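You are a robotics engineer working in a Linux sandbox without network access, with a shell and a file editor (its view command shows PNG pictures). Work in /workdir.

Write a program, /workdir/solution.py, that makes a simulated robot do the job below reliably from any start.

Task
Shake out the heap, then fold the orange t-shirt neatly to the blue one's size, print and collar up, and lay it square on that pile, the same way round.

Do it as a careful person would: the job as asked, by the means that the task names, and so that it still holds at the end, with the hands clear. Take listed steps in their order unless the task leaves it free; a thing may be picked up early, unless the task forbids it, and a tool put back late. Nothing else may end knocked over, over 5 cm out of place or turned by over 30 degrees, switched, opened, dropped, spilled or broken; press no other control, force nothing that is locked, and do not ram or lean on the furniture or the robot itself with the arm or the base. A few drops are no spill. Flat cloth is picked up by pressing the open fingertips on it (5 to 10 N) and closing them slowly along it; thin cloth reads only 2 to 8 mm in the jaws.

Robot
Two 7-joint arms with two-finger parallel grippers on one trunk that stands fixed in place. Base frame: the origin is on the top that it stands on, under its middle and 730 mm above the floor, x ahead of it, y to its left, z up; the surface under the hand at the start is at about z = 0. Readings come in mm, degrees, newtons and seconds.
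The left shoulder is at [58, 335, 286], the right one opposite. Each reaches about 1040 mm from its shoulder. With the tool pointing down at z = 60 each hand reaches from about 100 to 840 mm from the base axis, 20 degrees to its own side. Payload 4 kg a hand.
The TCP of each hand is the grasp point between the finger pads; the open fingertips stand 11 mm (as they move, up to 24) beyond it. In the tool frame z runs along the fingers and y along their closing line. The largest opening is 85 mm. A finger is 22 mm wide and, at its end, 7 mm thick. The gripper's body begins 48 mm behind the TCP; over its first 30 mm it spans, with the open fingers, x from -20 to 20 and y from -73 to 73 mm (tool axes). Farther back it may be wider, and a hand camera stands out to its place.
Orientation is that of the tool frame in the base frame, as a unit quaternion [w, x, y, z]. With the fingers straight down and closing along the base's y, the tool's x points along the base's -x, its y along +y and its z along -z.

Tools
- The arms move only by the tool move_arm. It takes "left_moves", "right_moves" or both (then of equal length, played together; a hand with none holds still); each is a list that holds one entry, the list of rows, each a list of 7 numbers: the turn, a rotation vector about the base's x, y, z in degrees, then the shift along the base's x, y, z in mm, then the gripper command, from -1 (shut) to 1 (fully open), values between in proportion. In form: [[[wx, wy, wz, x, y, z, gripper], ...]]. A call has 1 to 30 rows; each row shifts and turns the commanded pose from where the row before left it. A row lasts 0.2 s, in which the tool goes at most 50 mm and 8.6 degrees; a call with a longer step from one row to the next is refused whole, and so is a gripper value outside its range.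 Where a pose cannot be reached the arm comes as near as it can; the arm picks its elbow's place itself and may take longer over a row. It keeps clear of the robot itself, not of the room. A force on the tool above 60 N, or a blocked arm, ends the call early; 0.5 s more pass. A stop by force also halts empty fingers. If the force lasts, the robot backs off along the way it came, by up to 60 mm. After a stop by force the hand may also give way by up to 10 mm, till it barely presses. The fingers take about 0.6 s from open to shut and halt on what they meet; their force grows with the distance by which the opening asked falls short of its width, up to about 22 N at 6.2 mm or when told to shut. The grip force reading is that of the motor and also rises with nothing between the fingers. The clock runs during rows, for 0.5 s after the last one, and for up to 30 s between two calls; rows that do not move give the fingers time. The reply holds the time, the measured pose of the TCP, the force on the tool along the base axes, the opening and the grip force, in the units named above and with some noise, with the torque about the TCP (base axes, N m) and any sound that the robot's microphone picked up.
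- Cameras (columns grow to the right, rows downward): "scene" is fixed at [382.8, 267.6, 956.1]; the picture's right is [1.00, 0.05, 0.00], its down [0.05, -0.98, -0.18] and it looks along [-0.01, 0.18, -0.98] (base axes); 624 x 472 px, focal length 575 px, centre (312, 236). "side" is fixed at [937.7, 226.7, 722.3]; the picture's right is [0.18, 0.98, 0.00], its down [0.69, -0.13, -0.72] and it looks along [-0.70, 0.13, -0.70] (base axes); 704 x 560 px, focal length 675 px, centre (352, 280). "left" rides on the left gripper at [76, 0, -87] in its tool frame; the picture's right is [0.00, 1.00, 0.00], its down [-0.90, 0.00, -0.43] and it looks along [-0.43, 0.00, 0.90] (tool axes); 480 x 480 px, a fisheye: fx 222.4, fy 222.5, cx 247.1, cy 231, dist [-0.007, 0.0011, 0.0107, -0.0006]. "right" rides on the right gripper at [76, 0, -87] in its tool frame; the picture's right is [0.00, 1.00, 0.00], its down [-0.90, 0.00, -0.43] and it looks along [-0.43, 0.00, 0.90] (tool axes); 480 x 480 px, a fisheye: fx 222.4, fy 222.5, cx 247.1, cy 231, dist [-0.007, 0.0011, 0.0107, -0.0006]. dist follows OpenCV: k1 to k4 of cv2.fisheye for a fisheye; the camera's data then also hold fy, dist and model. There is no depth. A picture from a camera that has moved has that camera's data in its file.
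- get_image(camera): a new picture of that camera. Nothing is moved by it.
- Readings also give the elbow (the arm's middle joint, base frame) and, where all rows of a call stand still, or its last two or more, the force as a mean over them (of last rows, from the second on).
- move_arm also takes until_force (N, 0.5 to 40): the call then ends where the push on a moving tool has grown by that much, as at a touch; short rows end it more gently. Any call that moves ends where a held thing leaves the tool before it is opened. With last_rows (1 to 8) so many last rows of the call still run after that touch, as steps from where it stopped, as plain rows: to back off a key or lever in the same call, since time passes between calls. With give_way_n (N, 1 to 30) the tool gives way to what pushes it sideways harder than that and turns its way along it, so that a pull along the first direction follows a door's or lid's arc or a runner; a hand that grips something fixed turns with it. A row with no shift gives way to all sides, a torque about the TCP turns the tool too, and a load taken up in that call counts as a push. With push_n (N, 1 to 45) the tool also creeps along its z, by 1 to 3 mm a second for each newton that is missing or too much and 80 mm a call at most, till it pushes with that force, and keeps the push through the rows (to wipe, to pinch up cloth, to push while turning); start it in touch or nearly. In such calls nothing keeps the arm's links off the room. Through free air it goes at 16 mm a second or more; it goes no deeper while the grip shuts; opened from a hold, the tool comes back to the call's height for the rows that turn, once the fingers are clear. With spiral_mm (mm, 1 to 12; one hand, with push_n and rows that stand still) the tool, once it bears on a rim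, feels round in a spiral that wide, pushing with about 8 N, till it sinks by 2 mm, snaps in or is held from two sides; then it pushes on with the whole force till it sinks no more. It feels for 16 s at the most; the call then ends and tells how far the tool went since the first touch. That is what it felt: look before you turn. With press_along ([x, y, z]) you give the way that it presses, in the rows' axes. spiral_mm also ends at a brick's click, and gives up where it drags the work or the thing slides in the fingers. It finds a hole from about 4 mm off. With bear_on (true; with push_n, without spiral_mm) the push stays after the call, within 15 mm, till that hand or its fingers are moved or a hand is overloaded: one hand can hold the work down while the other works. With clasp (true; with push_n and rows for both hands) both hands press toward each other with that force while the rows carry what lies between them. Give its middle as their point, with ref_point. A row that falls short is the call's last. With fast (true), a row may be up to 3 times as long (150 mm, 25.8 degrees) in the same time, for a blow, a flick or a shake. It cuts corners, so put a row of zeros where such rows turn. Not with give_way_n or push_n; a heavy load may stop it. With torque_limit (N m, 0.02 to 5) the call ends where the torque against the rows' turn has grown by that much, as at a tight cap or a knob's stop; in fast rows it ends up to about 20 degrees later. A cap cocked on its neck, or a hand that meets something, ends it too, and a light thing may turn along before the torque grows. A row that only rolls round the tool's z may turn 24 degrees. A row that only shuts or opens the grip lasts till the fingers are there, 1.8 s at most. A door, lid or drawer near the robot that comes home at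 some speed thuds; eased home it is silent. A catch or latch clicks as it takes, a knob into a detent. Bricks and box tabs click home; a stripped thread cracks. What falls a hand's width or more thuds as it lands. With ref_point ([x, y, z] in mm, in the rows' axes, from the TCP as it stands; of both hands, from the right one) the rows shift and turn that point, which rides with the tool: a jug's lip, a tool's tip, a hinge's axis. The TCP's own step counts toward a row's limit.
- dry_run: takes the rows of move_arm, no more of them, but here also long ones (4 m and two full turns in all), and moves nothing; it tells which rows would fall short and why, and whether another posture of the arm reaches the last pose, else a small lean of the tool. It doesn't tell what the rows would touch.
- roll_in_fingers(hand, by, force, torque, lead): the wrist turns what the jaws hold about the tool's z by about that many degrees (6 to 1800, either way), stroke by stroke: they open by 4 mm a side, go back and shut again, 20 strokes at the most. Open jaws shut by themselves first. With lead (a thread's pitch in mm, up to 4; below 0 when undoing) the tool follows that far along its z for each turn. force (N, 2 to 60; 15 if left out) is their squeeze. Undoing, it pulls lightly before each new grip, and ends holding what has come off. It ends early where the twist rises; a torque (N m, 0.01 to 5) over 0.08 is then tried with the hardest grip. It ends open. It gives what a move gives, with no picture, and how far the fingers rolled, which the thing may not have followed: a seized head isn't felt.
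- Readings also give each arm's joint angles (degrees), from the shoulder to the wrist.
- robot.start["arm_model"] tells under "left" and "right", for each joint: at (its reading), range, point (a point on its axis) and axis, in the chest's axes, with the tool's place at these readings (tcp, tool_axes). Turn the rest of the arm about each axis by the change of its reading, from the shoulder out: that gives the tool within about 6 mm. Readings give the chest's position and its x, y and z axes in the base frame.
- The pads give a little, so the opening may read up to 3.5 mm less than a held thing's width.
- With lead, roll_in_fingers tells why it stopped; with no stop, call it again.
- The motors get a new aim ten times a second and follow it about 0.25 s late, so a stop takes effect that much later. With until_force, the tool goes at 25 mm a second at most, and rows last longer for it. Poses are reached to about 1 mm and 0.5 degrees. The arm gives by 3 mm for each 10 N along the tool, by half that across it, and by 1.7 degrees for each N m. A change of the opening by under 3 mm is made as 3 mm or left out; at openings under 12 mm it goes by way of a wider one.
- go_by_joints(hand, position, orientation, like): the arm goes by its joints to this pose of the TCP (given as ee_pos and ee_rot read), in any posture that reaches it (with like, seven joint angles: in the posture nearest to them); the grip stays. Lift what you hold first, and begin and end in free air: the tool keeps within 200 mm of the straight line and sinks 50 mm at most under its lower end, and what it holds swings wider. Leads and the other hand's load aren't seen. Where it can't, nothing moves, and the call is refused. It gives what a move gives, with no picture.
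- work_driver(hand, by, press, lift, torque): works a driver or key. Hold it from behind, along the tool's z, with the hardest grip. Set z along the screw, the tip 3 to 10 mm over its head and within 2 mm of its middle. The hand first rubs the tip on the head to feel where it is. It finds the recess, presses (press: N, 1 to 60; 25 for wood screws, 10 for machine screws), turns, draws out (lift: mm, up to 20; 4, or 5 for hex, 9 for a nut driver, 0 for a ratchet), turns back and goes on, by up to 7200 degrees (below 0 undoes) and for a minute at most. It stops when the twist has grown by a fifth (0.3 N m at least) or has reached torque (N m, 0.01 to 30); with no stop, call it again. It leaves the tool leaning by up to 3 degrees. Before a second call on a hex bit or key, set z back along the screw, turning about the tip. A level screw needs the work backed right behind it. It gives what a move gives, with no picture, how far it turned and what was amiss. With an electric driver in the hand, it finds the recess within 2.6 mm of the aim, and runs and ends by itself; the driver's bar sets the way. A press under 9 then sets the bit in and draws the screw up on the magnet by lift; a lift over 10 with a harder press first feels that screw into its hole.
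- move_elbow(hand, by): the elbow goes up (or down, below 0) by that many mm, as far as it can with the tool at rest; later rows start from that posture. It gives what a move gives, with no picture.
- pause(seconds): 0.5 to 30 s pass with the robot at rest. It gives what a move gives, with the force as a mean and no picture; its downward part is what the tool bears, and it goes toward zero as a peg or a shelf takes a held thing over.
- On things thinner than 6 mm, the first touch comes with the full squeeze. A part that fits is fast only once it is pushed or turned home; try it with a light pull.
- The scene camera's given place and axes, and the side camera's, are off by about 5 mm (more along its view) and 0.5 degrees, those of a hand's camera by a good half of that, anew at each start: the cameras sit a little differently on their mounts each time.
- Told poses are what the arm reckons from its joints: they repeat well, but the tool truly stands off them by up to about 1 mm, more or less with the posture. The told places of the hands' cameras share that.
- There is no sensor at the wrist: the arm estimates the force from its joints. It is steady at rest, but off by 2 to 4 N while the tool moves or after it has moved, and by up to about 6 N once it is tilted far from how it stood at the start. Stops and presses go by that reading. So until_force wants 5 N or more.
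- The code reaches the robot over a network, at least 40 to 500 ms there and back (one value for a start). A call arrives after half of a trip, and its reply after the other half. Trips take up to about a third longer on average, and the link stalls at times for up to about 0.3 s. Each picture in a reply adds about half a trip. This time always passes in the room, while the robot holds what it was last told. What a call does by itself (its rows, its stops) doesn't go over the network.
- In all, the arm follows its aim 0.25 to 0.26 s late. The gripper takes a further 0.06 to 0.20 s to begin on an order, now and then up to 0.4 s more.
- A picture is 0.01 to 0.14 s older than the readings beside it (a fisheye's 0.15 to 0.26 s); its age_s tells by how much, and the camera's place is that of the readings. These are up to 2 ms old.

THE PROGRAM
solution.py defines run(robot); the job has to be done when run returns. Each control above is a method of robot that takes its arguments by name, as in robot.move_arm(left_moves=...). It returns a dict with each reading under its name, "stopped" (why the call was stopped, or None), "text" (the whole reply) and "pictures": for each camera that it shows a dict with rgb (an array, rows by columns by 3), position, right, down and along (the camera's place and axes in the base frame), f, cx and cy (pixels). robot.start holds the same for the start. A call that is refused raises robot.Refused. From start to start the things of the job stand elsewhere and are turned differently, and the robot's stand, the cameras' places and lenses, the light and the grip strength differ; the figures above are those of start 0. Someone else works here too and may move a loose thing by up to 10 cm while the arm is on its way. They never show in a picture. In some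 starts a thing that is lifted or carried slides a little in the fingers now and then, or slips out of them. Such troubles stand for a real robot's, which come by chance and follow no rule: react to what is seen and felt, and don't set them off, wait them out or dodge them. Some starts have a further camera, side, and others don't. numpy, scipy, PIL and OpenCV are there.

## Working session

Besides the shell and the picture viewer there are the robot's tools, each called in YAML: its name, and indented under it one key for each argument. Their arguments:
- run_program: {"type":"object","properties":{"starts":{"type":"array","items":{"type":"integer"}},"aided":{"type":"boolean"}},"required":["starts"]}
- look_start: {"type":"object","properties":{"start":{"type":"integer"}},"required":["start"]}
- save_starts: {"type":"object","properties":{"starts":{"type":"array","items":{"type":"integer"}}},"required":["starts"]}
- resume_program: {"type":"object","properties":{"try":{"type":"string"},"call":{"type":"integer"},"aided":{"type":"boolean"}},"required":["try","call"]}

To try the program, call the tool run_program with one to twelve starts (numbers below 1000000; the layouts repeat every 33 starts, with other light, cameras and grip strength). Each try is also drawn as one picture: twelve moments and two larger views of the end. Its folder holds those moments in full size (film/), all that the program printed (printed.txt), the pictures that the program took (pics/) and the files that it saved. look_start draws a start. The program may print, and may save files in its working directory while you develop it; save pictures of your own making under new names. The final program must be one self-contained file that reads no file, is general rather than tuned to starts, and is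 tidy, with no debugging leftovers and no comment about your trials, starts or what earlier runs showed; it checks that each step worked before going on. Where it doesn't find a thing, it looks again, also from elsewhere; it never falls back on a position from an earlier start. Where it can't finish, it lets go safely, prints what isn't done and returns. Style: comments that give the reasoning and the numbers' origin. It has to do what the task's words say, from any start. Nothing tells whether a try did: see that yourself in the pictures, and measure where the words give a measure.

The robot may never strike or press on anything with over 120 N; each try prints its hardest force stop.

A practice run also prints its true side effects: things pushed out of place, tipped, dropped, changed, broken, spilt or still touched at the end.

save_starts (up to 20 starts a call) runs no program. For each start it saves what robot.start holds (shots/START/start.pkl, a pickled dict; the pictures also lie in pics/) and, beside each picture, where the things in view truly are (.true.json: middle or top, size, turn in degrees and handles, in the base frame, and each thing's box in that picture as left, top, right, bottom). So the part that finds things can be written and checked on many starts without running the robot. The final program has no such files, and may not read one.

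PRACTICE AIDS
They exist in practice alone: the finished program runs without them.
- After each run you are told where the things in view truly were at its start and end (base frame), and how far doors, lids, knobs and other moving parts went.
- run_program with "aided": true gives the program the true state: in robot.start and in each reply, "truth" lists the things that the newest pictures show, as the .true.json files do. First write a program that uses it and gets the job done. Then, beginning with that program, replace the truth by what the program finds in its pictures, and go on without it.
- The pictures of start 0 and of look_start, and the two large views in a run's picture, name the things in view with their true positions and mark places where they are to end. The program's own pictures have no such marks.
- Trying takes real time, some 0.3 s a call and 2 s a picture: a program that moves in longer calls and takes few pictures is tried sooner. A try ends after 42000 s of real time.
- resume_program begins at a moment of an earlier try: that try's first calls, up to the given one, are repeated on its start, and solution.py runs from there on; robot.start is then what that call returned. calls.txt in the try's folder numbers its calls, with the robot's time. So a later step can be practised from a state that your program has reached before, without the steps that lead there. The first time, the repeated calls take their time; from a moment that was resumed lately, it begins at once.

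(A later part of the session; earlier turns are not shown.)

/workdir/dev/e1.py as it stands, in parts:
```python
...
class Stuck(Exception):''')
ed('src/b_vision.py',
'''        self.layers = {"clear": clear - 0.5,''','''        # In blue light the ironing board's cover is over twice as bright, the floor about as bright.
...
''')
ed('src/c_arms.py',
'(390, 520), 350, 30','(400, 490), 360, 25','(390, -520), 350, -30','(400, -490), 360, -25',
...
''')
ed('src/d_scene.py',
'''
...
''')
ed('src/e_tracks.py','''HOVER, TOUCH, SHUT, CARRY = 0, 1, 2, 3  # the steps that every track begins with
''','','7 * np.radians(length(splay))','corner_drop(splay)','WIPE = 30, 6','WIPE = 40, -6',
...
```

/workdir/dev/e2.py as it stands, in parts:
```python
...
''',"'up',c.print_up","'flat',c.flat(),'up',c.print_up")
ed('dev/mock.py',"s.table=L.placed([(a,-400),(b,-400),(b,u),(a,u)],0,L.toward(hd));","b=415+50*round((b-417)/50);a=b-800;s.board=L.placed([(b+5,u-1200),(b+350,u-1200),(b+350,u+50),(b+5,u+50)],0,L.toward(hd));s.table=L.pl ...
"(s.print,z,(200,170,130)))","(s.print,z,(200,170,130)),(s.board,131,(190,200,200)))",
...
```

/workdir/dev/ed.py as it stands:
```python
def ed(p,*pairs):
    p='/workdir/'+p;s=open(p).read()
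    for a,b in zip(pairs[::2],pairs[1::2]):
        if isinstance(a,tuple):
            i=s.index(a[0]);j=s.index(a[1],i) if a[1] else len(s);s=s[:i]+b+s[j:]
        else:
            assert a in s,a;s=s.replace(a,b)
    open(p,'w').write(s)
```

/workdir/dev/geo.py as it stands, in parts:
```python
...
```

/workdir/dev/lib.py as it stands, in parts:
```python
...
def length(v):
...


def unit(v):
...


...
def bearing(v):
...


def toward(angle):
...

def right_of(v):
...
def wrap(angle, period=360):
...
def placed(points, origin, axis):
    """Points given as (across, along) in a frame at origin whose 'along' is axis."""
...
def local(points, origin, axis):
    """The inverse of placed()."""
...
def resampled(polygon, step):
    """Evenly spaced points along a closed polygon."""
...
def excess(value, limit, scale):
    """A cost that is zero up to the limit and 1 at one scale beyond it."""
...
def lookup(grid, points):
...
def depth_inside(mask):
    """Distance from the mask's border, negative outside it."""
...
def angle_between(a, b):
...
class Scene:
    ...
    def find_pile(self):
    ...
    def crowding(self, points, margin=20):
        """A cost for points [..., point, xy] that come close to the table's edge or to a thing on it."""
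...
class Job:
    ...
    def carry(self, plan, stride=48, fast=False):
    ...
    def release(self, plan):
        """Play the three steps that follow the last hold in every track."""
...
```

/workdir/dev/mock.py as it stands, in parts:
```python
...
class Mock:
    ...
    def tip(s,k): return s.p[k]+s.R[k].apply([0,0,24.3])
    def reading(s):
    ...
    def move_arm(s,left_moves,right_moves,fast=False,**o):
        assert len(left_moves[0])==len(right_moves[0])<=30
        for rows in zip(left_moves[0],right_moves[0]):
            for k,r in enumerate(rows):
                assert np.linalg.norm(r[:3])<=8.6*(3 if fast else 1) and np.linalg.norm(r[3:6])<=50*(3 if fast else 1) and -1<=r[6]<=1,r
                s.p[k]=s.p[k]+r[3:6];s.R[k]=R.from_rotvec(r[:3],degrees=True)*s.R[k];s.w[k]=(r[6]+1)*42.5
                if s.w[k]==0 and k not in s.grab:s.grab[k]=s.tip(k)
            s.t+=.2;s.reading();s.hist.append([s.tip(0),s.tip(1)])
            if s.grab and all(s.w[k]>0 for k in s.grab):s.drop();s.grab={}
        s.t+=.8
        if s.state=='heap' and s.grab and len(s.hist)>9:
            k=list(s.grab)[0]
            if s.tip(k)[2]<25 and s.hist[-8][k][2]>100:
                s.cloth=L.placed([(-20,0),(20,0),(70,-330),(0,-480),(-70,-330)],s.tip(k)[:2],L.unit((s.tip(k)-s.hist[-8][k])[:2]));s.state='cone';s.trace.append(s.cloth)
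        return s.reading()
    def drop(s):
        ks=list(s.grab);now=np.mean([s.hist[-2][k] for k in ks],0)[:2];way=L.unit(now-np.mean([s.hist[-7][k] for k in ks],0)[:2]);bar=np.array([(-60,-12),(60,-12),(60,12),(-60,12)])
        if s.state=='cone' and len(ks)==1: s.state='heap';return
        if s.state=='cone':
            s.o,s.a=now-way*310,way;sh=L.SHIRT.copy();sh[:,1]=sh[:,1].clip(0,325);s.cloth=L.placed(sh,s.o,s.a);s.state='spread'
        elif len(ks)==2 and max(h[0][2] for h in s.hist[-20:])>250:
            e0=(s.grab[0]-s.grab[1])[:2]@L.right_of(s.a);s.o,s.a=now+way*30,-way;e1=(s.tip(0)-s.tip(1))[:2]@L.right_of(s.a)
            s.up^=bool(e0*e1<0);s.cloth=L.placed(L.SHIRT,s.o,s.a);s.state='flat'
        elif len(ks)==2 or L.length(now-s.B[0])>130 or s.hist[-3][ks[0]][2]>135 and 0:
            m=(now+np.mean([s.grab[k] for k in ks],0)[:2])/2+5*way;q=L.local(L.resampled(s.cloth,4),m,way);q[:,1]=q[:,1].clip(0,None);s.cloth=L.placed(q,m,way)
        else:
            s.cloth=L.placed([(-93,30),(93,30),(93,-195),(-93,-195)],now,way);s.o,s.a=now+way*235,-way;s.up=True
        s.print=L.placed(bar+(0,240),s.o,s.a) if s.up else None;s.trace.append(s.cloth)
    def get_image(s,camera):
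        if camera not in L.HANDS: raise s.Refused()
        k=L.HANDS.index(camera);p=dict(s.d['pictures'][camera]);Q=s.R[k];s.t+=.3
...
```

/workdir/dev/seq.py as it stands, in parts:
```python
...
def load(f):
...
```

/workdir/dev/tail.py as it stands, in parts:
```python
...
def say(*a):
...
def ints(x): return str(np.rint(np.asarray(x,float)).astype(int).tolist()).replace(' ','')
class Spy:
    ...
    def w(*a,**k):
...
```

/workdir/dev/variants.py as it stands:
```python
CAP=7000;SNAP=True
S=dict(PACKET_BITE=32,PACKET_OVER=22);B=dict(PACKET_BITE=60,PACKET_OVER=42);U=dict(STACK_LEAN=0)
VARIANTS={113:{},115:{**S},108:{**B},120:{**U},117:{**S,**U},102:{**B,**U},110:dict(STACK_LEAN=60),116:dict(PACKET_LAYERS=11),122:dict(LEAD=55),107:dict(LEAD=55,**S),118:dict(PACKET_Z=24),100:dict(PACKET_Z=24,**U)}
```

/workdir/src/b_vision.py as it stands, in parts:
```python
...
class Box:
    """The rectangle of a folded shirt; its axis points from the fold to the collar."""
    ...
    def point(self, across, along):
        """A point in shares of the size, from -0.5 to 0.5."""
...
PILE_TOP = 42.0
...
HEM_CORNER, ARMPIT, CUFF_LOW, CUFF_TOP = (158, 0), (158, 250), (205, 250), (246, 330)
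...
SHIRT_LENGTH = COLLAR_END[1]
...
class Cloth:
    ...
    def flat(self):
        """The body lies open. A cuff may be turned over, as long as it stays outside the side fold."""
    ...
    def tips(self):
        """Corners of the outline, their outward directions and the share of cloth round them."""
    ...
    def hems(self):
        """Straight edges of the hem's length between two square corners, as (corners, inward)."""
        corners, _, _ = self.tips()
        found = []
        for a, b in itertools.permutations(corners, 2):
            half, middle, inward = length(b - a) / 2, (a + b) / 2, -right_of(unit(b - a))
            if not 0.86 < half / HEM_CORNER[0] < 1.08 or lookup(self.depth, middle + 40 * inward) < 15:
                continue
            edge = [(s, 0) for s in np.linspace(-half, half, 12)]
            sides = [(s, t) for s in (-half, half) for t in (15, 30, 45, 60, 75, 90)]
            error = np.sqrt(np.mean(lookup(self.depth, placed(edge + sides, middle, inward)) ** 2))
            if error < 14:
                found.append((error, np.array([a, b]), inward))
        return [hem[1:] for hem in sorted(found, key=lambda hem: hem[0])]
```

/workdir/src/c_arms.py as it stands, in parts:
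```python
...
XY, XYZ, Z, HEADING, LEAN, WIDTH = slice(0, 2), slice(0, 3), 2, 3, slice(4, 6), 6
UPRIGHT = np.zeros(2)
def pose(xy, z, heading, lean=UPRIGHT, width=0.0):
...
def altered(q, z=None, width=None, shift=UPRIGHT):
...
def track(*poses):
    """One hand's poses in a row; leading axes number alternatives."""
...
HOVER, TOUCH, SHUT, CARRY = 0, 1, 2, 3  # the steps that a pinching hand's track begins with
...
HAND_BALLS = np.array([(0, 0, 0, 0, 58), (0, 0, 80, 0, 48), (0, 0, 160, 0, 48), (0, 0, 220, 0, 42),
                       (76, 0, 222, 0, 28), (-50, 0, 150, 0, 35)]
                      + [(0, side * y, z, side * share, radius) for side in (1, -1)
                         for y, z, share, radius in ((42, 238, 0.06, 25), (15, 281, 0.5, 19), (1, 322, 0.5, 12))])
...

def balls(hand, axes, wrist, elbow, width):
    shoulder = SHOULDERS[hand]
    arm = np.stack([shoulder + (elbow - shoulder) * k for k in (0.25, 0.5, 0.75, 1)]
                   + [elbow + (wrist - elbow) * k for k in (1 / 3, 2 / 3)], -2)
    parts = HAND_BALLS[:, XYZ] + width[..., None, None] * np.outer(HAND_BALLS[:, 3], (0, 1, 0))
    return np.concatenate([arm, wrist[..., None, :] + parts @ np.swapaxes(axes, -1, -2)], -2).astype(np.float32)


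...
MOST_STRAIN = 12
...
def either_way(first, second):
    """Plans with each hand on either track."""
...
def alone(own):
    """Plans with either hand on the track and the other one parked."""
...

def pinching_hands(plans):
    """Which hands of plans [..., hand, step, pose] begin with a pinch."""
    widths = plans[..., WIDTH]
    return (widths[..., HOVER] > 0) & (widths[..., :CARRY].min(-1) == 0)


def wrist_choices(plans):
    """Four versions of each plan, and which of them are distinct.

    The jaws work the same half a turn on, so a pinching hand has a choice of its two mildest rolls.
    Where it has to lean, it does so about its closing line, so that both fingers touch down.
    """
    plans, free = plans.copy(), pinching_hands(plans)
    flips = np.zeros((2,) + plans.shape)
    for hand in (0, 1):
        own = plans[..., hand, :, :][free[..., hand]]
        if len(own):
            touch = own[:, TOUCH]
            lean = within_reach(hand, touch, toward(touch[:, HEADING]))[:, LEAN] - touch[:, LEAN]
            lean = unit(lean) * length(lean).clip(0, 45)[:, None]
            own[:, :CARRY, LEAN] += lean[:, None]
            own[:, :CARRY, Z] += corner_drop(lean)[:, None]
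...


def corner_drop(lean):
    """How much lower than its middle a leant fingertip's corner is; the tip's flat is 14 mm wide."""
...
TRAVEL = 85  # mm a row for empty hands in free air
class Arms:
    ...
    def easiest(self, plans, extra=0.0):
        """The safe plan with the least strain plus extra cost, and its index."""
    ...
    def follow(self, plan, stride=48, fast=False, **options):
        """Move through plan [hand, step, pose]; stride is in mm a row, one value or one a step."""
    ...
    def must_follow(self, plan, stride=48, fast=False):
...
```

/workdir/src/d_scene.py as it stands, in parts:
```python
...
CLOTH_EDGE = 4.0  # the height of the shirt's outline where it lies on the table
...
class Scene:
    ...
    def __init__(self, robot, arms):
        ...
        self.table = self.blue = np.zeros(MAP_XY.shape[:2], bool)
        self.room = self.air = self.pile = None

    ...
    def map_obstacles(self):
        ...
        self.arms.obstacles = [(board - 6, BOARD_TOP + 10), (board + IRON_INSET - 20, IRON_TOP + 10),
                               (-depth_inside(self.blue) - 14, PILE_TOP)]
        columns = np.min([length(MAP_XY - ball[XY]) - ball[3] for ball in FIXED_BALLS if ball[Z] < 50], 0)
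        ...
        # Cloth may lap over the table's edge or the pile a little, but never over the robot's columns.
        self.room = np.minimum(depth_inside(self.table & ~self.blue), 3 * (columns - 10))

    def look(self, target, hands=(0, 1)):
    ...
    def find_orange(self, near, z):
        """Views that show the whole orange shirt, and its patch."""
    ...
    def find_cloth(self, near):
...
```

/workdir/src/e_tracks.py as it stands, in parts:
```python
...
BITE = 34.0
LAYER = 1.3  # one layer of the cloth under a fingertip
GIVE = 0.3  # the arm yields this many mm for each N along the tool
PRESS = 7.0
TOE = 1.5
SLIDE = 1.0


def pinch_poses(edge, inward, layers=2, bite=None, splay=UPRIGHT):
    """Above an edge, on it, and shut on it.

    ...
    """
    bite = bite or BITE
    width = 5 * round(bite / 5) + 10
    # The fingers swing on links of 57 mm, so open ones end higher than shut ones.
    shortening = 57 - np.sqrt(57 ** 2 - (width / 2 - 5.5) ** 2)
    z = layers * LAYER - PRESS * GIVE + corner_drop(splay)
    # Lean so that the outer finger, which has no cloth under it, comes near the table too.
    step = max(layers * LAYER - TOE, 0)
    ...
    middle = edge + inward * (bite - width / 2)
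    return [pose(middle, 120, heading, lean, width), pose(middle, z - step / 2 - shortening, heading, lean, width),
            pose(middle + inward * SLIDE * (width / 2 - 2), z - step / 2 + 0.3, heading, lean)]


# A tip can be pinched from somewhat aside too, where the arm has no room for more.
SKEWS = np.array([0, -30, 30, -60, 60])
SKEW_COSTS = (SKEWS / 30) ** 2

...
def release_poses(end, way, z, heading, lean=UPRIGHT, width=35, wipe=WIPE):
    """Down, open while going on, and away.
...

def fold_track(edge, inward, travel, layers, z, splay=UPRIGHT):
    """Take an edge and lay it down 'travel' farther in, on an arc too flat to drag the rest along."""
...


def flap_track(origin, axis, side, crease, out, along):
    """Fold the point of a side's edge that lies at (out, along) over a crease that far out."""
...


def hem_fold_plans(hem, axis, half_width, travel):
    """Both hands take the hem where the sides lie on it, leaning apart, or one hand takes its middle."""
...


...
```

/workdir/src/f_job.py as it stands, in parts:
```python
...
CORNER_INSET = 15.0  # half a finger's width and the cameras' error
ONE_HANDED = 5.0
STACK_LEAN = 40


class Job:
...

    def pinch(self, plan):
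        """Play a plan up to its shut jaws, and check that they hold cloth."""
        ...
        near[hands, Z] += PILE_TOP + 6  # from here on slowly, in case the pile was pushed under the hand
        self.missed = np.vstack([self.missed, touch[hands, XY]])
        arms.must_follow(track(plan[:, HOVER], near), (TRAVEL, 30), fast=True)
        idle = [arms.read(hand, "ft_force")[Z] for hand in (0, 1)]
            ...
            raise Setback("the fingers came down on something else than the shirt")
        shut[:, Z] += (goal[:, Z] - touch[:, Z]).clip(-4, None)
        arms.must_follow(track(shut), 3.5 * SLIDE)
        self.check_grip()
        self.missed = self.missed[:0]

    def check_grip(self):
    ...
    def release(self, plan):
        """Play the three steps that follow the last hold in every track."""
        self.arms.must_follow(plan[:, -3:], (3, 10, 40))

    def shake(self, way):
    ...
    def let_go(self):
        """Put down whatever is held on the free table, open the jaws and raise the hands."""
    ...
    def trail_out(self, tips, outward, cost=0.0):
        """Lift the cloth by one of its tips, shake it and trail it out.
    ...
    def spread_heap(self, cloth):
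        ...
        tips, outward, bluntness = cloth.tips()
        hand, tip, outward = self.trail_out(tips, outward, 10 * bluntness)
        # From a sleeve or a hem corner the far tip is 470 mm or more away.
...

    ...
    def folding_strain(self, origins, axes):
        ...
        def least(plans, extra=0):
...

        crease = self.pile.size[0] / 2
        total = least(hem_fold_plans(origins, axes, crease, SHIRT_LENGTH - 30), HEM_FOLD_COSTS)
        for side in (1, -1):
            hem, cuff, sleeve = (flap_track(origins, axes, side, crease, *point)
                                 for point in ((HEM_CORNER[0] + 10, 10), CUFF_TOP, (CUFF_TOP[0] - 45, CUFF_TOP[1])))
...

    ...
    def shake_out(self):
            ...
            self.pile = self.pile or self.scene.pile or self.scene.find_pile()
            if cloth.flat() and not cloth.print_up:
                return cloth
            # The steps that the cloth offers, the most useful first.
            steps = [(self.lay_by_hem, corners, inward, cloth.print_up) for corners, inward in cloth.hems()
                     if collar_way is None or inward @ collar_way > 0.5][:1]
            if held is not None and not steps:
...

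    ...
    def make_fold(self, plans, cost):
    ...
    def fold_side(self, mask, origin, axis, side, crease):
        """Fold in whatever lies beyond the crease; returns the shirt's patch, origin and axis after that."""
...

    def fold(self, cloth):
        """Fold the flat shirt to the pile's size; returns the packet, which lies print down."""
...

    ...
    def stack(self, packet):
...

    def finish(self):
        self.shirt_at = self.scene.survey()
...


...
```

```bash
cd /workdir; cp -r src dev/src_007; cd dev; cat > p1.py <<'E'
from ed import ed
ed('src/b_vision.py',
'''if not 0.86 < half / HEM_CORNER[0] < 1.08 or lookup(self.depth, middle + 40 * inward) < 15:
                continue''',
'''if not (0.83 < half / HEM_CORNER[0] < 1.03 and lookup(self.depth, middle + 40 * inward) > 15
                    and ((self.rim - middle) @ inward).max() > ARMPIT[1]):
                continue''',
'if error < 14:','if error < 17:',
'''        corners, _, _ = self.tips()
        found = []''','''        if self.flat():
            return [(placed([HEM_CORNER, np.negative(HEM_CORNER)], self.origin, self.axis), self.axis)]
        corners, _, _ = self.tips()
        found = []''')
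ed('src/c_arms.py',
'''def balls(hand, axes''','''def shortening(width):
    """The fingers swing on links of 57 mm, so open ones end higher than shut ones."""
    return 57 - np.sqrt(57 ** 2 - (width / 2 - 5.5) ** 2)


def balls(hand, axes''',
'''    parts = HAND_BALLS[:, XYZ] + width[..., None, None] * np.outer(HAND_BALLS[:, 3], (0, 1, 0))
''','''    swing = np.stack([0 * width, width, -2 * shortening(width)], -1)
    parts = HAND_BALLS[:, XYZ] + HAND_BALLS[:, 3:4] * swing[..., None, :]
''',
('def pinching_hands','def wrist_choices'),'''def pinching_hands(plans):
    """Which hands of plans [..., hand, step, pose] begin by coming down on the cloth."""
    return plans[..., HOVER, Z] - plans[..., :SHUT, Z].min(-1) > 50


''')
ed('src/d_scene.py','(-depth_inside(self.blue) - 14, PILE_TOP)]','(-depth_inside(self.blue) - 14, PILE_TOP - 6)]',
'self.room = self.air = self.pile = None','self.room = self.way = self.air = self.pile = None',
'''        self.room = np.minimum(depth_inside(self.table & ~self.blue), 3 * (columns - 10))
''','''        self.way = np.minimum(depth_inside(self.table), 3 * (columns - 10))
        self.room = np.minimum(self.way, -depth_inside(self.blue))
''')
ed('src/e_tracks.py',
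'SLIDE = 1.0\n','',
('def pinch_poses','    """Above'),'def pinch_poses(edge, inward, layers=2, bite=BITE, splay=UPRIGHT, ground=0.0):\n',
'    bite = bite or BITE\n','',
('    # The fingers swing on links','    # Lean so'),'    z = ground + layers * LAYER - PRESS * GIVE + corner_drop(splay)\n',
('    return [pose(middle, 120','# A tip can'),'''    return [pose(middle, ground + 120, heading, lean, width), pose(middle, z - step / 2 - shortening(width), heading, lean, width),
            pose(middle + inward * (width / 2 - 2), z - step / 2 + 0.3, heading, lean)]


''',
'SKEWS = np.array([0, -30, 30, -60, 60])\nSKEW_COSTS = (SKEWS / 30) ** 2','SKEWS = np.array([0, -30, 30, -60, 60, -90, 90])\nSKEW_COSTS = np.abs(SKEWS / 25)',
('def fold_track','def flap_track'),'''def fold_track(edge, inward, travel, layers, z, bite=BITE, splay=UPRIGHT):
    """Take an edge and lay it down 'travel' farther in, on an arc too flat to drag the rest along."""
    grip = pinch_poses(edge, inward, layers, bite, splay)
    heading = grip[SHUT][..., HEADING]
    reach = max(travel / 2 - bite, 5)
    arc = [pose(edge + inward * (travel / 2 - reach * np.cos(a)), z * a / np.pi + (0.55 * reach + 20) * np.sin(a),
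                heading, splay) for a in np.radians([45, 90, 135])]
    return track(*grip, *arc, *release_poses(edge + inward * (travel / 2 + reach), inward, z, heading, splay))


''',
('def hem_fold_plans',None),'''def cross_fold_plans(end, inward, half_width, travel, bite):
    """Both hands take one end of the strip where the sides lie on it, leaning apart."""
    across = right_of(inward)
    return np.concatenate([either_way(*(fold_track(end + side * across * (half_width - 20), inward, travel, 4, 36, bite,
                                                   across * (both_lean - side * 14)) for side in (1, -1)))
                           for both_lean in (0, -14, 14)])


CROSS = "collar"
PACKET_BITE = 50
PACKET_LAYERS = 8
# Towed by a point of its rim, a packet turns like a trailer whose axle is this far behind its middle.
AXLE = 55.0


def towing(packet, share, centre, axis):
    """Ways [version, step] on which a packet can be towed by a point of its rim, as its centres and axes."""
    offset = unit(packet.size * share)
    first, last = placed(offset, 0, packet.axis), placed(offset, 0, axis)
    start, end = packet.centre - AXLE * first, centre - AXLE * last
    pulls = np.array(list(itertools.product((0.22, 0.36, 0.55), repeat=2)))[:, None] * length(end - start)
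    nodes = [start, start + pulls[..., :1] * first, end - pulls[..., 1:] * last, end]
    t = np.linspace(0, 1, 9)[:, None]
    for _ in range(2):  # a cubic Bezier curve, by halving
        nodes = [a + (b - a) * t for a, b in zip(nodes, nodes[1:])]
    ahead = unit(nodes[1] - nodes[0])
    return nodes[0] + (nodes[1] - nodes[0]) * t + AXLE * ahead, placed(offset * (-1, 1), 0, ahead)


def tow_track(packet, share, centres, axes, grounds, lift, lean):
    offset = packet.size * share
    grip = pinch_poses(packet.point(*share), -placed(unit(offset), 0, packet.axis), PACKET_LAYERS, PACKET_BITE, ground=grounds[0])
    points, ways = placed(offset - unit(offset) * PACKET_BITE, centres, axes), placed(unit(offset), 0, axes)
    headings = grip[SHUT][HEADING] + np.unwrap(bearing(axes), period=360) - bearing(axes[0])
    heights = max(grounds) + np.interp(length(points - points[-1]), (0, 150), (20, lift))
    return track(*grip, pose(points[0], grounds[0] + 25, headings[0]),
                 *pose(points, heights, headings, -ways * lean)[1:-1],
                 *release_poses(points[-1], ways[-1], grounds[1] + TOW_END, headings[-1], -ways[-1] * lean, 45, TOW_WIPE))


TOW_END, TOW_WIPE = 20, 45


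def slide_track(packet, centre, axis, turn, ground):
    z = ground + 7 * LAYER - PRESS * GIVE - shortening(85)
    touch = pose(packet.centre, z, bearing(packet.axis), width=85)
    end = pose(centre, z, bearing(packet.axis) + turn, width=85)
    return track(altered(touch, z=ground + 120), touch, touch, end, altered(end, z=ground + 120))


''')
ed('src/f_job.py',
'STACK_LEAN = 40\n','ANY_FACE = False\nSLEEVE_Z = 0\n',
('    def pinch(self','        self.missed = np.vstack'),'''    def touch_down(self, plan):
        """Play a plan up to its touch; returns how much higher than planned each hand is."""
        arms, hands = self.arms, np.flatnonzero(pinching_hands(plan))
        near, touch = plan[:, TOUCH].copy(), plan[:, TOUCH]
        near[hands, Z] += PILE_TOP + 6  # from here on slowly, in case the pile was pushed under the hand
''',
'        self.missed = np.vstack([self.missed, touch[hands, XY]])\n','',
('        shut[:, Z] += (goal','        self.check_grip()'),'''        return (goal[:, Z] - touch[:, Z]).clip(-4, None)

    def pinch(self, plan):
        """Play a plan up to its shut jaws, and check that they hold cloth."""
        self.missed = np.vstack([self.missed, plan[pinching_hands(plan), TOUCH, XY]])
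        higher = self.touch_down(plan)
        self.arms.must_follow(track(altered(plan[:, SHUT], z=plan[:, SHUT, Z] + higher)), 3.5)
''',
'''        self.arms.must_follow(plan[:, -3:], (3, 10, 40))
''','''        if not self.arms.follow(plan[:, -3:], (3, 10, 40)):
            self.let_go()
''',
'self.trail_out(tips, outward, 10 * bluntness)','self.trail_out(tips, outward, 60 * bluntness - 50 * length(tips - cloth.centre) / length(tips - cloth.centre).max())',
('        total = least(hem_fold_plans','        for side in (1, -1):\n            hem, cuff'),'''        end, inward = (origins + axes * (SHIRT_LENGTH - 10), -axes) if CROSS == "collar" else (origins, axes)
        hem = [track(*pinch_poses(placed((side * (HEM_CORNER[0] - CORNER_INSET), 0), origins, axes), axes)) for side in (1, -1)]
        # These two have no one-handed way round them.
        needs = least(cross_fold_plans(end, inward, crease, SHIRT_LENGTH, BITE)), least(either_way(*hem))
        total = needs[0] + sum(excess(need, MOST_STRAIN / 2, 1) for need in needs)
''',
'''for corners, inward in cloth.hems()
                     if collar_way is None or inward @ collar_way > 0.5][:1]''','for corners, inward in cloth.hems()[:1]]',
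'if cloth.flat() and not cloth.print_up:','if cloth.flat() and (ANY_FACE or not cloth.print_up):',
('    def fold(self, cloth)','    def finish'),'''    def open_sleeves(self, cloth):
        """Brush turned-over cuffs outward."""
        for side in (1, -1):
            if lookup(cloth.depth, placed((side * 215, 290), cloth.origin, cloth.axis)) > 0:
                continue
            start, end = placed([(side * 115, 335), (side * 255, 280)], cloth.origin, cloth.axis)
            first, last = (pose(xy, SLEEVE_Z, bearing(end - start), width=15) for xy in (start, end))
            with contextlib.suppress(NoRoom):
                plan, _ = self.arms.easiest(alone(track(altered(first, z=120), first, last, altered(last, z=120))))
                self.arms.must_follow(plan[:, :1], TRAVEL, fast=True)
                self.arms.must_follow(plan[:, 1:], (30, 20, 45))
        return self.scene.find_cloth(cloth.centre)

    def fold(self, cloth):
        """Fold the flat shirt to the pile's size; returns the packet."""
        if SLEEVE_Z:
            cloth = self.open_sleeves(cloth)
        mask, origin, axis = cloth.mask, cloth.origin, cloth.axis
        for side in (1, -1):
            mask, origin, axis = self.fold_side(mask, origin, axis, side, self.pile.size[0] / 2 + 4)
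        strip = Box(mask, axis)
        if CROSS == "collar":
            plans = cross_fold_plans(strip.point(0, 0.5) - 8 * strip.axis, -strip.axis, strip.size[0] / 2, 2 * (self.pile.size[1] + 10), 45)
            self.shirt_at, axis = strip.point(0, -0.25), -axis
        else:
            plans = cross_fold_plans(strip.point(0, -0.5), strip.axis, strip.size[0] / 2, 2 * (strip.size[1] - self.pile.size[1] - 10), BITE)
            self.shirt_at = strip.point(0, 0.25)
        self.make_fold(plans, 0)
        _, mask = self.scene.find_orange(self.shirt_at, 3 * CLOTH_EDGE)
        return Box(mask, axis)

    # ------------------------------------------------------------ stacking

''')
E
python3 p1.py; cd ..; for s in $(seq 0 39); do [ -f shots/$s/pics/000_side.png ] && echo -n "$s "; done; echo; grep -h -B3 "^box" runs/007_start{115,108,117}/log.txt | grep "#T\|^box" | python3 -c "
import sys
for l in sys.stdin: print(l.strip()[:200])"; python3 -c "
import pickle,numpy as np,cv2
for x in pickle.load(open('dev/cache_007.pkl','rb')):
    if x['T']['lies_open']<.3 and x['t']>100:
        c=np.array(x['T']['corners'])[:,:2];print(x['name'],np.linalg.norm(c-np.roll(c,1,0),axis=1).round(),np.round(cv2.minAreaRect(x['rim'].astype('f'))[1]),x['T']['top_z'],x['T']['lies_open'])
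"; python3 -c "import numpy;print(numpy.__version__)"; nproc; which gcc g++ cc
```

```text
0 1 2 3 4 5 6 7 8 9 10 11 12 13 14 15 16 17 18 19 20 21 22 23 24 25 26 27 28 29 30 31 32 33 34 35 36 37 38 39 
#T [[643,-61,14],[619,-139,22],[322,-32,9],[360,55,29]] [232,46,2] {'top_z': 40.0, 'lies_open': 0.53}
box 83 [433,-19] 159 [179,428] out 10 full 0.99
#T [[275,74,16],[243,10,25],[325,-34,9],[358,53,23]] [236,44,2] {'top_z': 41.0, 'lies_open': 0.28}
box 95 [340,14] 161 [184,225] out 4 full 0.96
#T [[513,187,45],[499,327,25],[438,268,38],[527,182,58]] [499,252,43] {'top_z': 93.0, 'lies_open': 0.27}
box 112 [569,235] 156 [161,259] out 16 full 0.88
#T [[654,-96,15],[626,-165,18],[331,-91,9],[378,4,36]] [243,12,2] {'top_z': 37.0, 'lies_open': 0.55}
box 83 [440,-56] 161 [189,430] out 7 full 0.97
#T [[261,33,6],[246,-29,20],[332,-95,9],[370,9,25]] [246,9,2] {'top_z': 41.0, 'lies_open': 0.28}
box 94 [341,-23] 160 [191,216] out 5 full 0.95
#T [[538,172,52],[544,215,63],[527,316,7],[634,165,50]] [552,180,46] {'top_z': 93.0, 'lies_open': 0.26}
box 113 [619,212] 179 [180,227] out 1 full 0.91
#T [[217,-27,16],[243,41,13],[535,-32,28],[502,-111,24]] [624,-131,2] {'top_z': 45.0, 'lies_open': 0.53}
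box 106 [423,-68] -20 [184,422] out 9 full 0.98
#T [[583,-160,22],[605,-94,30],[541,-35,18],[502,-109,24]] [620,-130,2] {'top_z': 44.0, 'lies_open': 0.27}
box 117 [518,-101] -21 [184,227] out 4 full 0.94
108:094 [176. 194. 185. 191.] [199. 228.] 41.0 0.28
108:097 [176. 194. 185. 191.] [212. 221.] 41.0 0.28
108:113 [198. 188. 182. 156.] [193. 253.] 93.0 0.26
115:095 [172. 215. 173. 205.] [190. 235.] 41.0 0.28
115:098 [172. 215. 173. 205.] [197. 231.] 41.0 0.28
115:112 [102. 271. 101. 227.] [198. 301.] 93.0 0.27
117:117 [181. 201. 164. 197.] [194. 235.] 44.0 0.27
117:121 [181. 201. 164. 197.] [211. 225.] 44.0 0.27
118:080 [188. 225. 133. 205.] [243. 198.] 68.0 0.29
118:083 [188. 225. 133. 205.] [243. 213.] 68.0 0.29
118:097 [138. 208. 183. 199.] [220. 266.] 90.0 0.28
120:097 [191. 194. 171. 192.] [200. 237.] 44.0 0.29
120:100 [191. 194. 171. 192.] [218. 231.] 44.0 0.29
120:114 [190. 155. 204. 159.] [259. 213.] 94.0 0.28
122:098 [198. 186. 191. 182.] [233. 208.] 46.0 0.29
122:101 [198. 186. 191. 182.] [233. 210.] 46.0 0.29
122:115 [193. 185. 210. 163.] [254. 232.] 88.0 0.28
2.3.5
2which: no gcc in (/usr/local/sbin:/usr/local/bin:/usr/sbin:/usr/bin:/sbin:/bin)
which: no g++ in (/usr/local/sbin:/usr/local/bin:/usr/sbin:/usr/bin:/sbin:/bin)
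which: no cc in (/usr/local/sbin:/usr/local/bin:/usr/sbin:/usr/bin:/sbin:/bin)
```

```bash
cd /workdir/dev; python3 sn.py 007 6 320 150 13 115 120
```

```text
(no output)
```

View /workdir/dev/m.png

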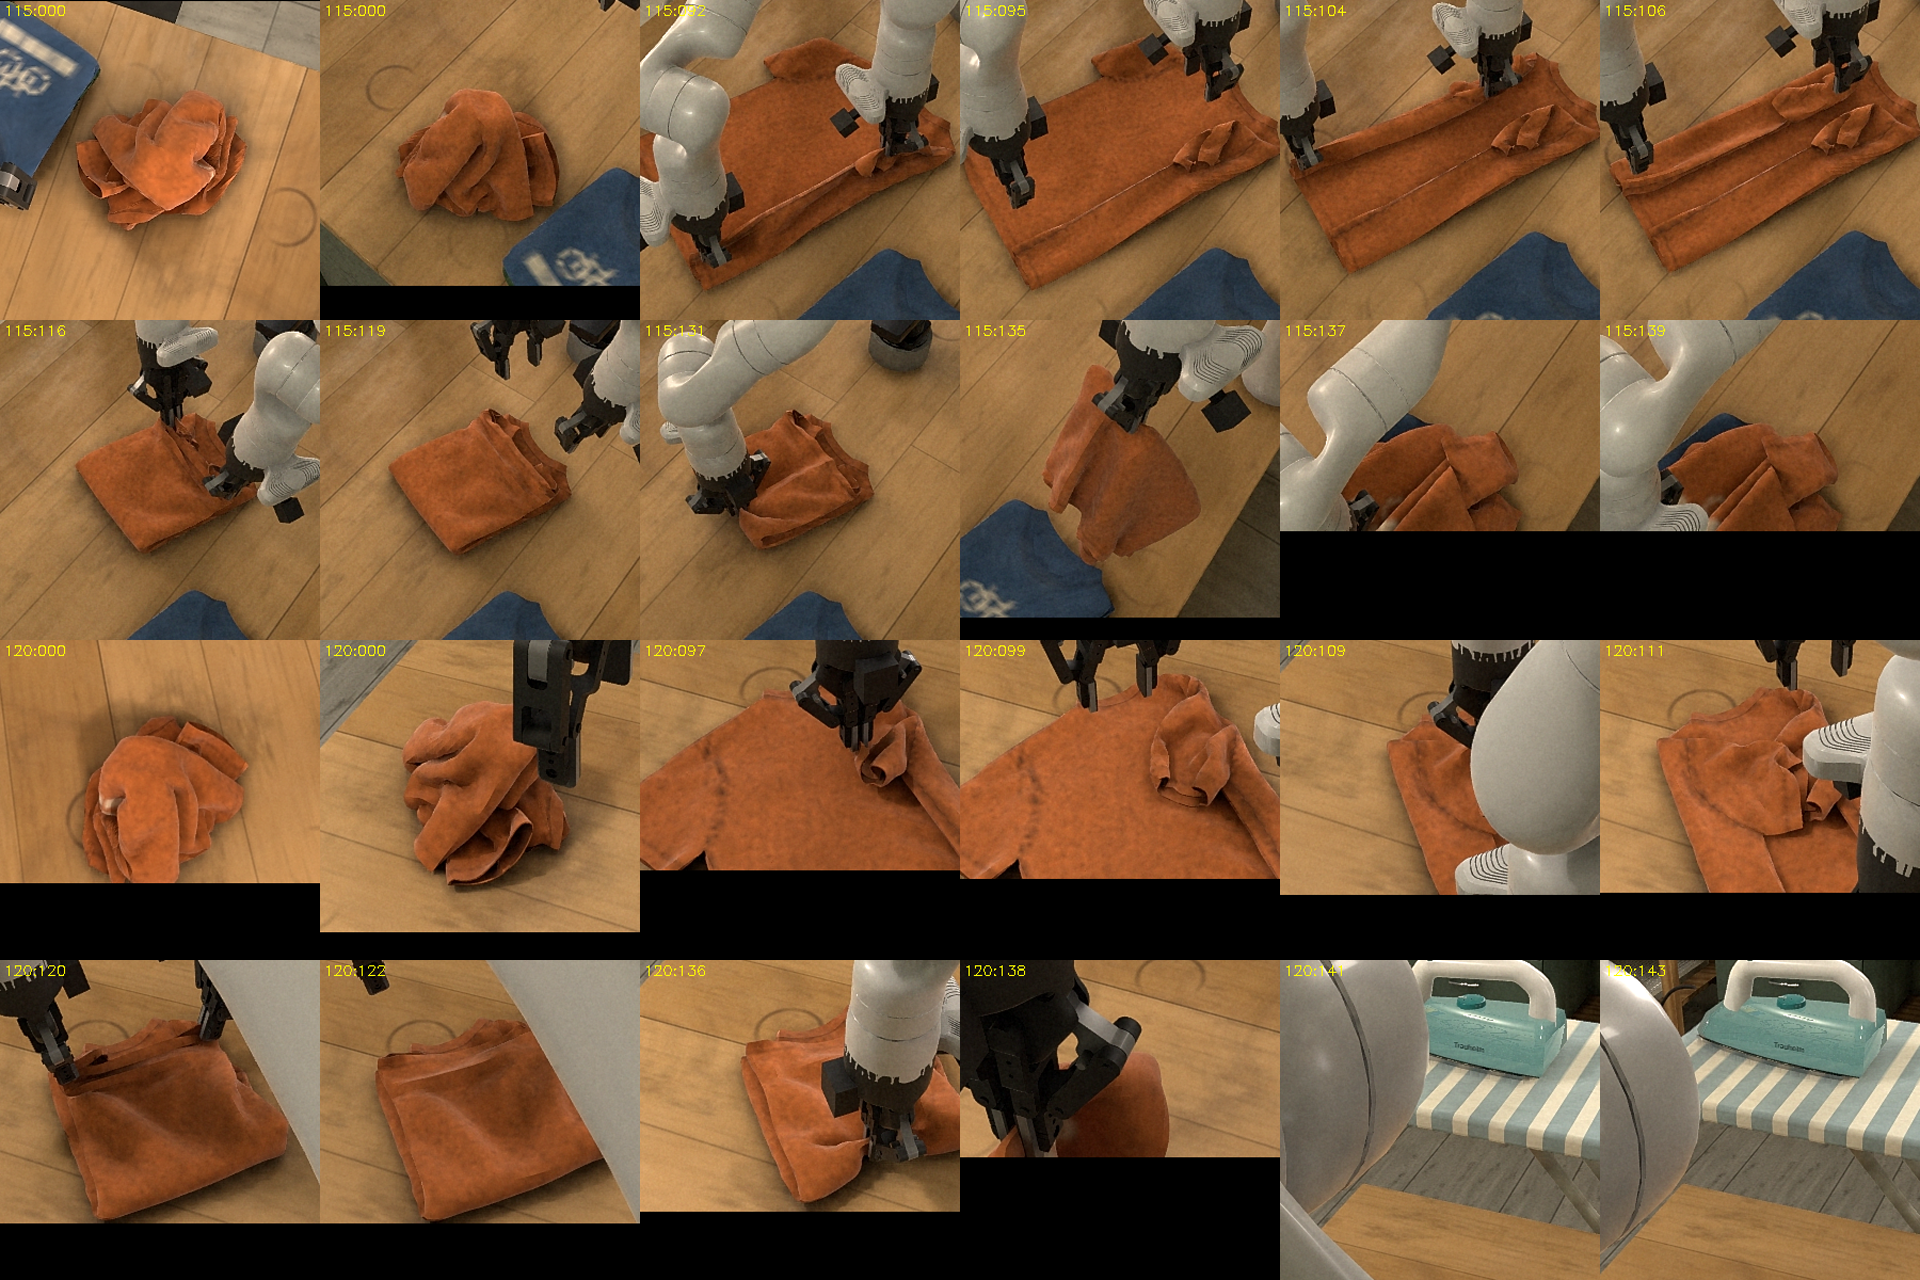

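```bash
cd /workdir; cat > build.sh <<'E'
cd /workdir; cat src/[a-f]_*.py > dev/lib.py
if [ "$1" = final ]; then cp dev/lib.py solution.py; else cat dev/lib.py dev/exp.py dev/tail.py dev/variants.py > solution.py; fi
E
cat > dev/exp.py <<'E'


# ======================= experiments (development only) =======================
OPS=[]
SH=dict(FL=(.5,-.5),FR=(-.5,-.5),NR=(-.5,.5),NL=(.5,.5),L=(.5,0),R=(-.5,0),F=(0,-.5),N=(0,.5))
def rimof(p): return resampled(p.size*np.array([(-.5,-.5),(.5,-.5),(.5,.5),(-.5,.5)]),30)
def tow_cost(self,p,share,c,a):
    pts=placed(p.size*share*.7,c,a);ahead=placed(unit(p.size*share),0,a)
    slip=angle_between(np.diff(pts,axis=-2),ahead[...,1:,:]+ahead[...,:-1,:]).max(-1)
    room=lookup(self.scene.way,placed(rimof(p),c[...,None,:],a[...,None,:])).min((-1,-2))
    return excess(slip,10,15)+excess(10-room,0,15)
def see(self,c,a,ground):
    self.shirt_at=c;v,m=self.scene.find_orange(c,ground+12);b=Box(m,a);self.ground=ground
    say('RESULT off',ints(local(b.centre,c,a)),'turn %.0f'%wrap(bearing(b.axis)-bearing(a)),ints(b.size),'out %.0f full %.2f'%(b.sticks_out,b.fullness));return b
def do_slide(self,p,cs,As,extra,force):
    global PRESS
    old,PRESS=PRESS,force
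    try:
        T=np.array([[slide_track(p,c,a,t,self.ground) for t in (w,w-np.copysign(360,w))] for c,a in zip(cs,As) for w in [wrap(bearing(a)-bearing(p.axis))]])
        q=T[...,2:3,:]+(T[...,3:4,:]-T[...,2:3,:])*np.linspace(0,1,12)[1:,None]
        cost=np.abs(T[...,3,HEADING]-T[...,2,HEADING])/60+length(T[...,3,XY]-T[...,2,XY])/200+np.array(extra)[:,None]
        if not self.ground: cost=cost+self.scene.crowding(placed(rimof(p),q[...,None,XY],toward(q[...,None,HEADING])),8).max(-1)
        plan,(h,k,j)=self.arms.easiest(alone(T),cost);say('slide by',ints(cs[k]-p.centre),'turn',ints(T[k,j,3,HEADING]-T[k,j,2,HEADING]))
        plan[:,3,Z]+=self.touch_down(plan)
        turn=abs(plan[h,3,HEADING]-plan[h,2,HEADING]);self.carry(plan[:,3:4],20);self.arms.follow(plan[:,4:])
    finally: PRESS=old
    return see(self,cs[k],As[k],self.ground)
def op_stage(self,p,name,force=7):
    pile=self.pile;off=unit(p.size*SH[name]);cs,As,ex=[],[],[]
    for bend in np.array([0,1,-1,2,-2,3,-3,4,-4])/1000:
        ang=bearing(placed(off,0,pile.axis));ax=pile.centre-AXLE*toward(ang);got=0
        for i in range(50):
            ax=ax-10*toward(ang);ang+=np.degrees(10*bend);c=ax+AXLE*toward(ang);a=placed(off*(-1,1),0,toward(ang))
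            if (np.abs(local(placed(rimof(p),c,a),pile.centre,pile.axis))-pile.size/2).max(1).min()>28+got*40:
                cs.append(c);As.append(a);b=copy.copy(p);b.centre,b.axis=c,a;ex.append(tow_cost(self,b,SH[name],*towing(b,SH[name],pile.centre,pile.axis)).min());got+=1
                if got==2:break
    return do_slide(self,p,cs,As,ex,force)
def do_tow(self,p,opts,ground,lift,lean):
    T,C,O=[],[],[]
    for name,c,a in opts:
        cs,As=towing(p,SH[name],c,a);cost=tow_cost(self,p,SH[name],cs,As)
        for k in cost.argsort()[:2]:
            for l in {lean,lean/2,0}: T.append(tow_track(p,SH[name],cs[k],As[k],(self.ground,ground),lift,l));C.append(cost[k]+(lean-l)/5);O.append((name,c,a,l,cost[k]))
    plan,(h,k)=self.arms.easiest(alone(np.array(T)),np.array(C));name,c,a,l,cost=O[k]
    say('tow',name,'by',ints(c-p.centre),'turn',ints(wrap(bearing(a)-bearing(p.axis))),'lean',l,'cost %.1f'%cost)
    self.was=p.centre,p.axis,name
    self.pinch(plan);self.carry(plan[:,3:8],20);self.carry(plan[:,8:-3],20);self.release(plan)
    return see(self,c,a,ground)
def op_tow(self,p,names,lift=25,lean=0):
    return do_tow(self,p,[(n,self.pile.centre,s*self.pile.axis) for n in names.split() for s in(1,-1)],PILE_TOP,lift,lean)
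def op_off(self,p):
    c,a,name=self.was;back=[n for n in SH if np.allclose(SH[n],np.negative(SH[name]))][0]
    p=do_tow(self,p,[(back,c,a)],0,10,0);self.pile=self.scene.find_pile();return p
def op_nudge(self,p,force=4):
    c,a=self.pile.centre,self.pile.axis*np.sign(self.pile.axis@p.axis)
    if length(c-p.centre)<10 and a@p.axis>.995: c,a=c+(10,10),toward(bearing(a)+10)
    return do_slide(self,p,[c],[a],[0],force)
def op_twist(self,p,by,force):
    return do_slide(self,p,[p.centre+d for d in 60*toward(np.arange(0,360,45))],[toward(bearing(p.axis)+by)]*8,[0]*8,force)
def op_pair(self,p,end=.5,roll=0,bite=50):
    pile=self.pile;inward=-p.axis*np.sign(end);across=right_of(inward);hw=p.size[0]/2-20;edge=p.point(0,end)+inward*8*(end>0)
    hang=p.size[1]-bite+5;way=pile.axis;fin=pile.centre+way*(p.size[1]/2-bite-8*(end>0)+10);start=fin-way*(hang+20);P,C=[],[]
    for flip,lb,more,r0,r1 in itertools.product((1,-1),(0,-14,14),(0,-20,20),{roll,0},{roll,0}):
        turn=wrap(bearing(way*flip)-bearing(inward));ac=right_of(way*flip);T=[]
        for side,r in((1,r0),(-1,r1)):
            g=pinch_poses(edge+side*across*hw,inward,8,bite,across*(lb-side*14));hd=g[SHUT][HEADING];sp=ac*(lb+more-side*14);o=side*ac*hw
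            top=edge+inward*hang;mid=right_of(toward(bearing(inward)+turn/2))
            T.append(track(*g,pose(edge+inward*90+side*across*hw,110,hd,across*(lb-side*14)),pose(top+side*across*hw,hang+PILE_TOP+35,hd,across*(lb-side*14)),
              pose((top+start)/2+side*mid*hw,hang+PILE_TOP+40,hd+turn/2,mid*(lb+more/2-side*14)),pose(start+o,hang+PILE_TOP+35,hd+turn,sp-way*r/2),pose(start+o,hang+PILE_TOP,hd+turn,sp-way*r/2),
              pose(fin+o-way*.42*hang,PILE_TOP+.6*hang,hd+turn,sp-way*r*.7),*release_poses(fin+o,way,PILE_TOP+24,hd+turn,sp-way*r,45)))
        P.append(either_way(*T));C.append(abs(more)/15+(2*roll-r0-r1)/15)
    plan,(h,k)=self.arms.easiest(np.stack(P,1),np.array(C));say('pair option',k)
    self.was=p.centre,p.axis,'FL'
    self.pinch(plan);self.carry(plan[:,3:7],(24,30,35,35));self.carry(plan[:,7:-3],20);self.release(plan)
    return see(self,pile.centre,way*np.sign(end),PILE_TOP)
def stack(self,p):
    import copy as cp;globals()['copy']=cp
    self.pile=self.scene.find_pile();self.ground=0
    for name,*a in OPS:
        say('OP',name,*a)
        if name in('nudge','off') and not self.ground or name in('stage','twist') and self.ground: continue
        try: p=globals()['op_'+name](self,p,*a)
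        except Setback as e:
            self.let_go();c=self.shirt_at;p=see(self,c,p.axis,self.ground)
Job.stack=stack
E
cat > dev/v8.py <<'E'
V=lambda cross,sz,*ops,**k:dict(CROSS=cross,SLEEVE_Z=sz,OPS=ops,ANY_FACE=True,**k)
VARIANTS={
 3:V('collar',5,('stage','FL',7),('tow','FL',25,0),('nudge',4),('off',),('stage','L',4),('tow','L',70,0)),
 11:V('collar',8,('stage','FL',4),('tow','FL',25,40),('nudge',3),('off',),('stage','L',10),('tow','L',40,40)),
 17:V('hem',5,('stage','FL',12),('tow','FL',60,0),('nudge',7),('off',),('twist',90,7),('stage','FL',7),('tow','FL',15,0)),
 23:V('hem',4,('tow','FL FR',25,0),('nudge',4),('off',),('stage','L',7),('tow','L',100,0)),
 22:V('collar',4,('tow','FL FR NL NR',25,30),('nudge',4),('off',),('stage','FL',7),('tow','FL',45,30)),
 26:V('hem',6,('stage','L',7),('tow','L',70,30),('nudge',4),('off',),('stage','FL',7),('tow','FL',25,0)),
 9:V('hem',5,('pair',.5,0),('pair',.5,40),('nudge',4),('off',),('stage','FL',7),('tow','FL',25,0)),
 16:V('collar',6,('pair',.5,40),('nudge',7),('off',),('stage','F',7),('tow','F',70,0)),
 21:V('collar',5,('tow','FL FR',25,0),('nudge',4),('off',),('stage','F',7),('pair',.5,40)),
 14:V('hem',8,('pair',-.5,0),('nudge',4),('off',),('stage','FL',7),('tow','FL',40,0)),
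 8:V('collar',5,('stage','F',7),('tow','F',70,0),('nudge',4),('off',),('stage','FL',7),('tow','FL',25,0)),
 19:V('hem',4,('pair',.5,40),('nudge',4),('off',),('stage','FR',7),('tow','FR',25,0)),
}
E
(cat dev/v8.py; echo "CAP=200;SNAP=False") > dev/variants.py; sh build.sh; cd dev; python3 - <<'E'
from ed import ed
ed('dev/mock.py',
"        s.t+=.8\n","""        s.t+=.8
""",
"            s.t+=.2;s.reading();","""            s.t+=.2;h0=list(s.hd);s.reading()
            if s.state=='packet':
                on=[k for k in(0,1) if k in s.grab or s.w[k]>80 and s.tip(k)[2]<50]
                if on and len(s.grab)<2:
                    k=on[0];c0=s.hist[-1][k][:2];mv=lambda q:L.placed(L.local(q,c0,L.toward(h0[k])),s.tip(k)[:2],L.toward(s.hd[k]));s.cloth=mv(s.cloth)
                    if s.print is not None:s.print=mv(s.print)
            """,
"        if s.state=='cone' and len(ks)==1: s.state='heap';return\n","""        if s.state=='cone' and len(ks)==1: s.state='heap';return
        if s.state=='packet' and len(ks)==1: s.trace.append(s.cloth);return
""",
"        elif len(ks)==2 and max(h","        elif s.state=='packet': s.cloth=L.placed([(-93,45),(93,45),(93,-180),(-93,-180)],now,way);s.o,s.a=now-way*385,way;s.up=True\n        elif len(ks)==2 and max(h",
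("        elif len(ks)==2 or L.length","        s.print=L.placed"),"""        else:
            m=(now+np.mean([s.grab[k] for k in ks],0)[:2])/2+5*way;q=L.local(L.resampled(s.cloth,4),m,way);q[:,1]=q[:,1].clip(0,None);s.cloth=L.placed(q,m,way)
            if abs(way@s.a)>.7:
                s.state='packet';s.cloth=L.placed([(-93,0),(93,0),(93,222),(-93,222)],m,way)
                if way@s.a<0: s.a=way;s.o=m-way*205;s.up=not s.up
""")
E
export OMP_NUM_THREADS=1; time python3 mock.py "[3,11,17,23,22,26,9,16,21,14,8,19]"
```

```text
3 (45, -285, 515, 864) t186 cpu18 lay_b:7/20 fold:8/8 do_to:NO31 do_to:6/6
11 (45, -285, 515, 907) t240 cpu21 lay_b:10/20 fold:8/8 do_sl:NO59 do_to:1/5
17 (45, -285, 515, 707) t228 cpu20 lay_b:4/19 fold_:2/8* fold:6/6 do_sl:NO68 do_to:NO30
23 (45, -285, 515, 767) t226 cpu19 lay_b:4/18 fold_:1/6* fold:7/7 do_sl:NO69 do_to:3/5
22 (45, -335, 465, 813) t230 cpu20 lay_b:4/24 fold_:4/9* fold:10/10 do_to:2/13 do_sl:NO69 do_to:2/14
26 (45, -335, 465, 818) t212 cpu21 lay_b:4/20 fold_:4/9* fold:9/9 do_sl:NO69 do_sl:0/10 do_to:NO69
9 (0, -385, 415, 806) t173 cpu20 lay_b:10/21 op_pa:NO27 op_pa:NO25
16 (0, -385, 415, 756) t169 cpu19 lay_b:7/17 op_pa:NO45 do_to:5/5
21 (0, -385, 415, 762) t202 cpu21 lay_b:7/19 do_sl:NO69 do_to:4/6 op_pa:NO18
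14 (0, -385, 415, 714) t208 cpu21 lay_b:0/12 fold_:2/5 fold_:0/5* do_sl:NO69 do_to:4/28 do_to:NO24
8 (-45, -485, 315, 861) t214 cpu22 lay_b:2/6 fold:6/6 do_sl:0/6 do_to:6/6 do_sl:NO69 do_to:NO27
19 (-45, -485, 315, 913) t229 cpu22 fold:6/6 op_pa:4/10 do_sl:NO69 do_to:4/22 do_sl:0/135 do_to:0/41
real	2m3.309s
user	3m56.283s
sys	0m6.655s
```

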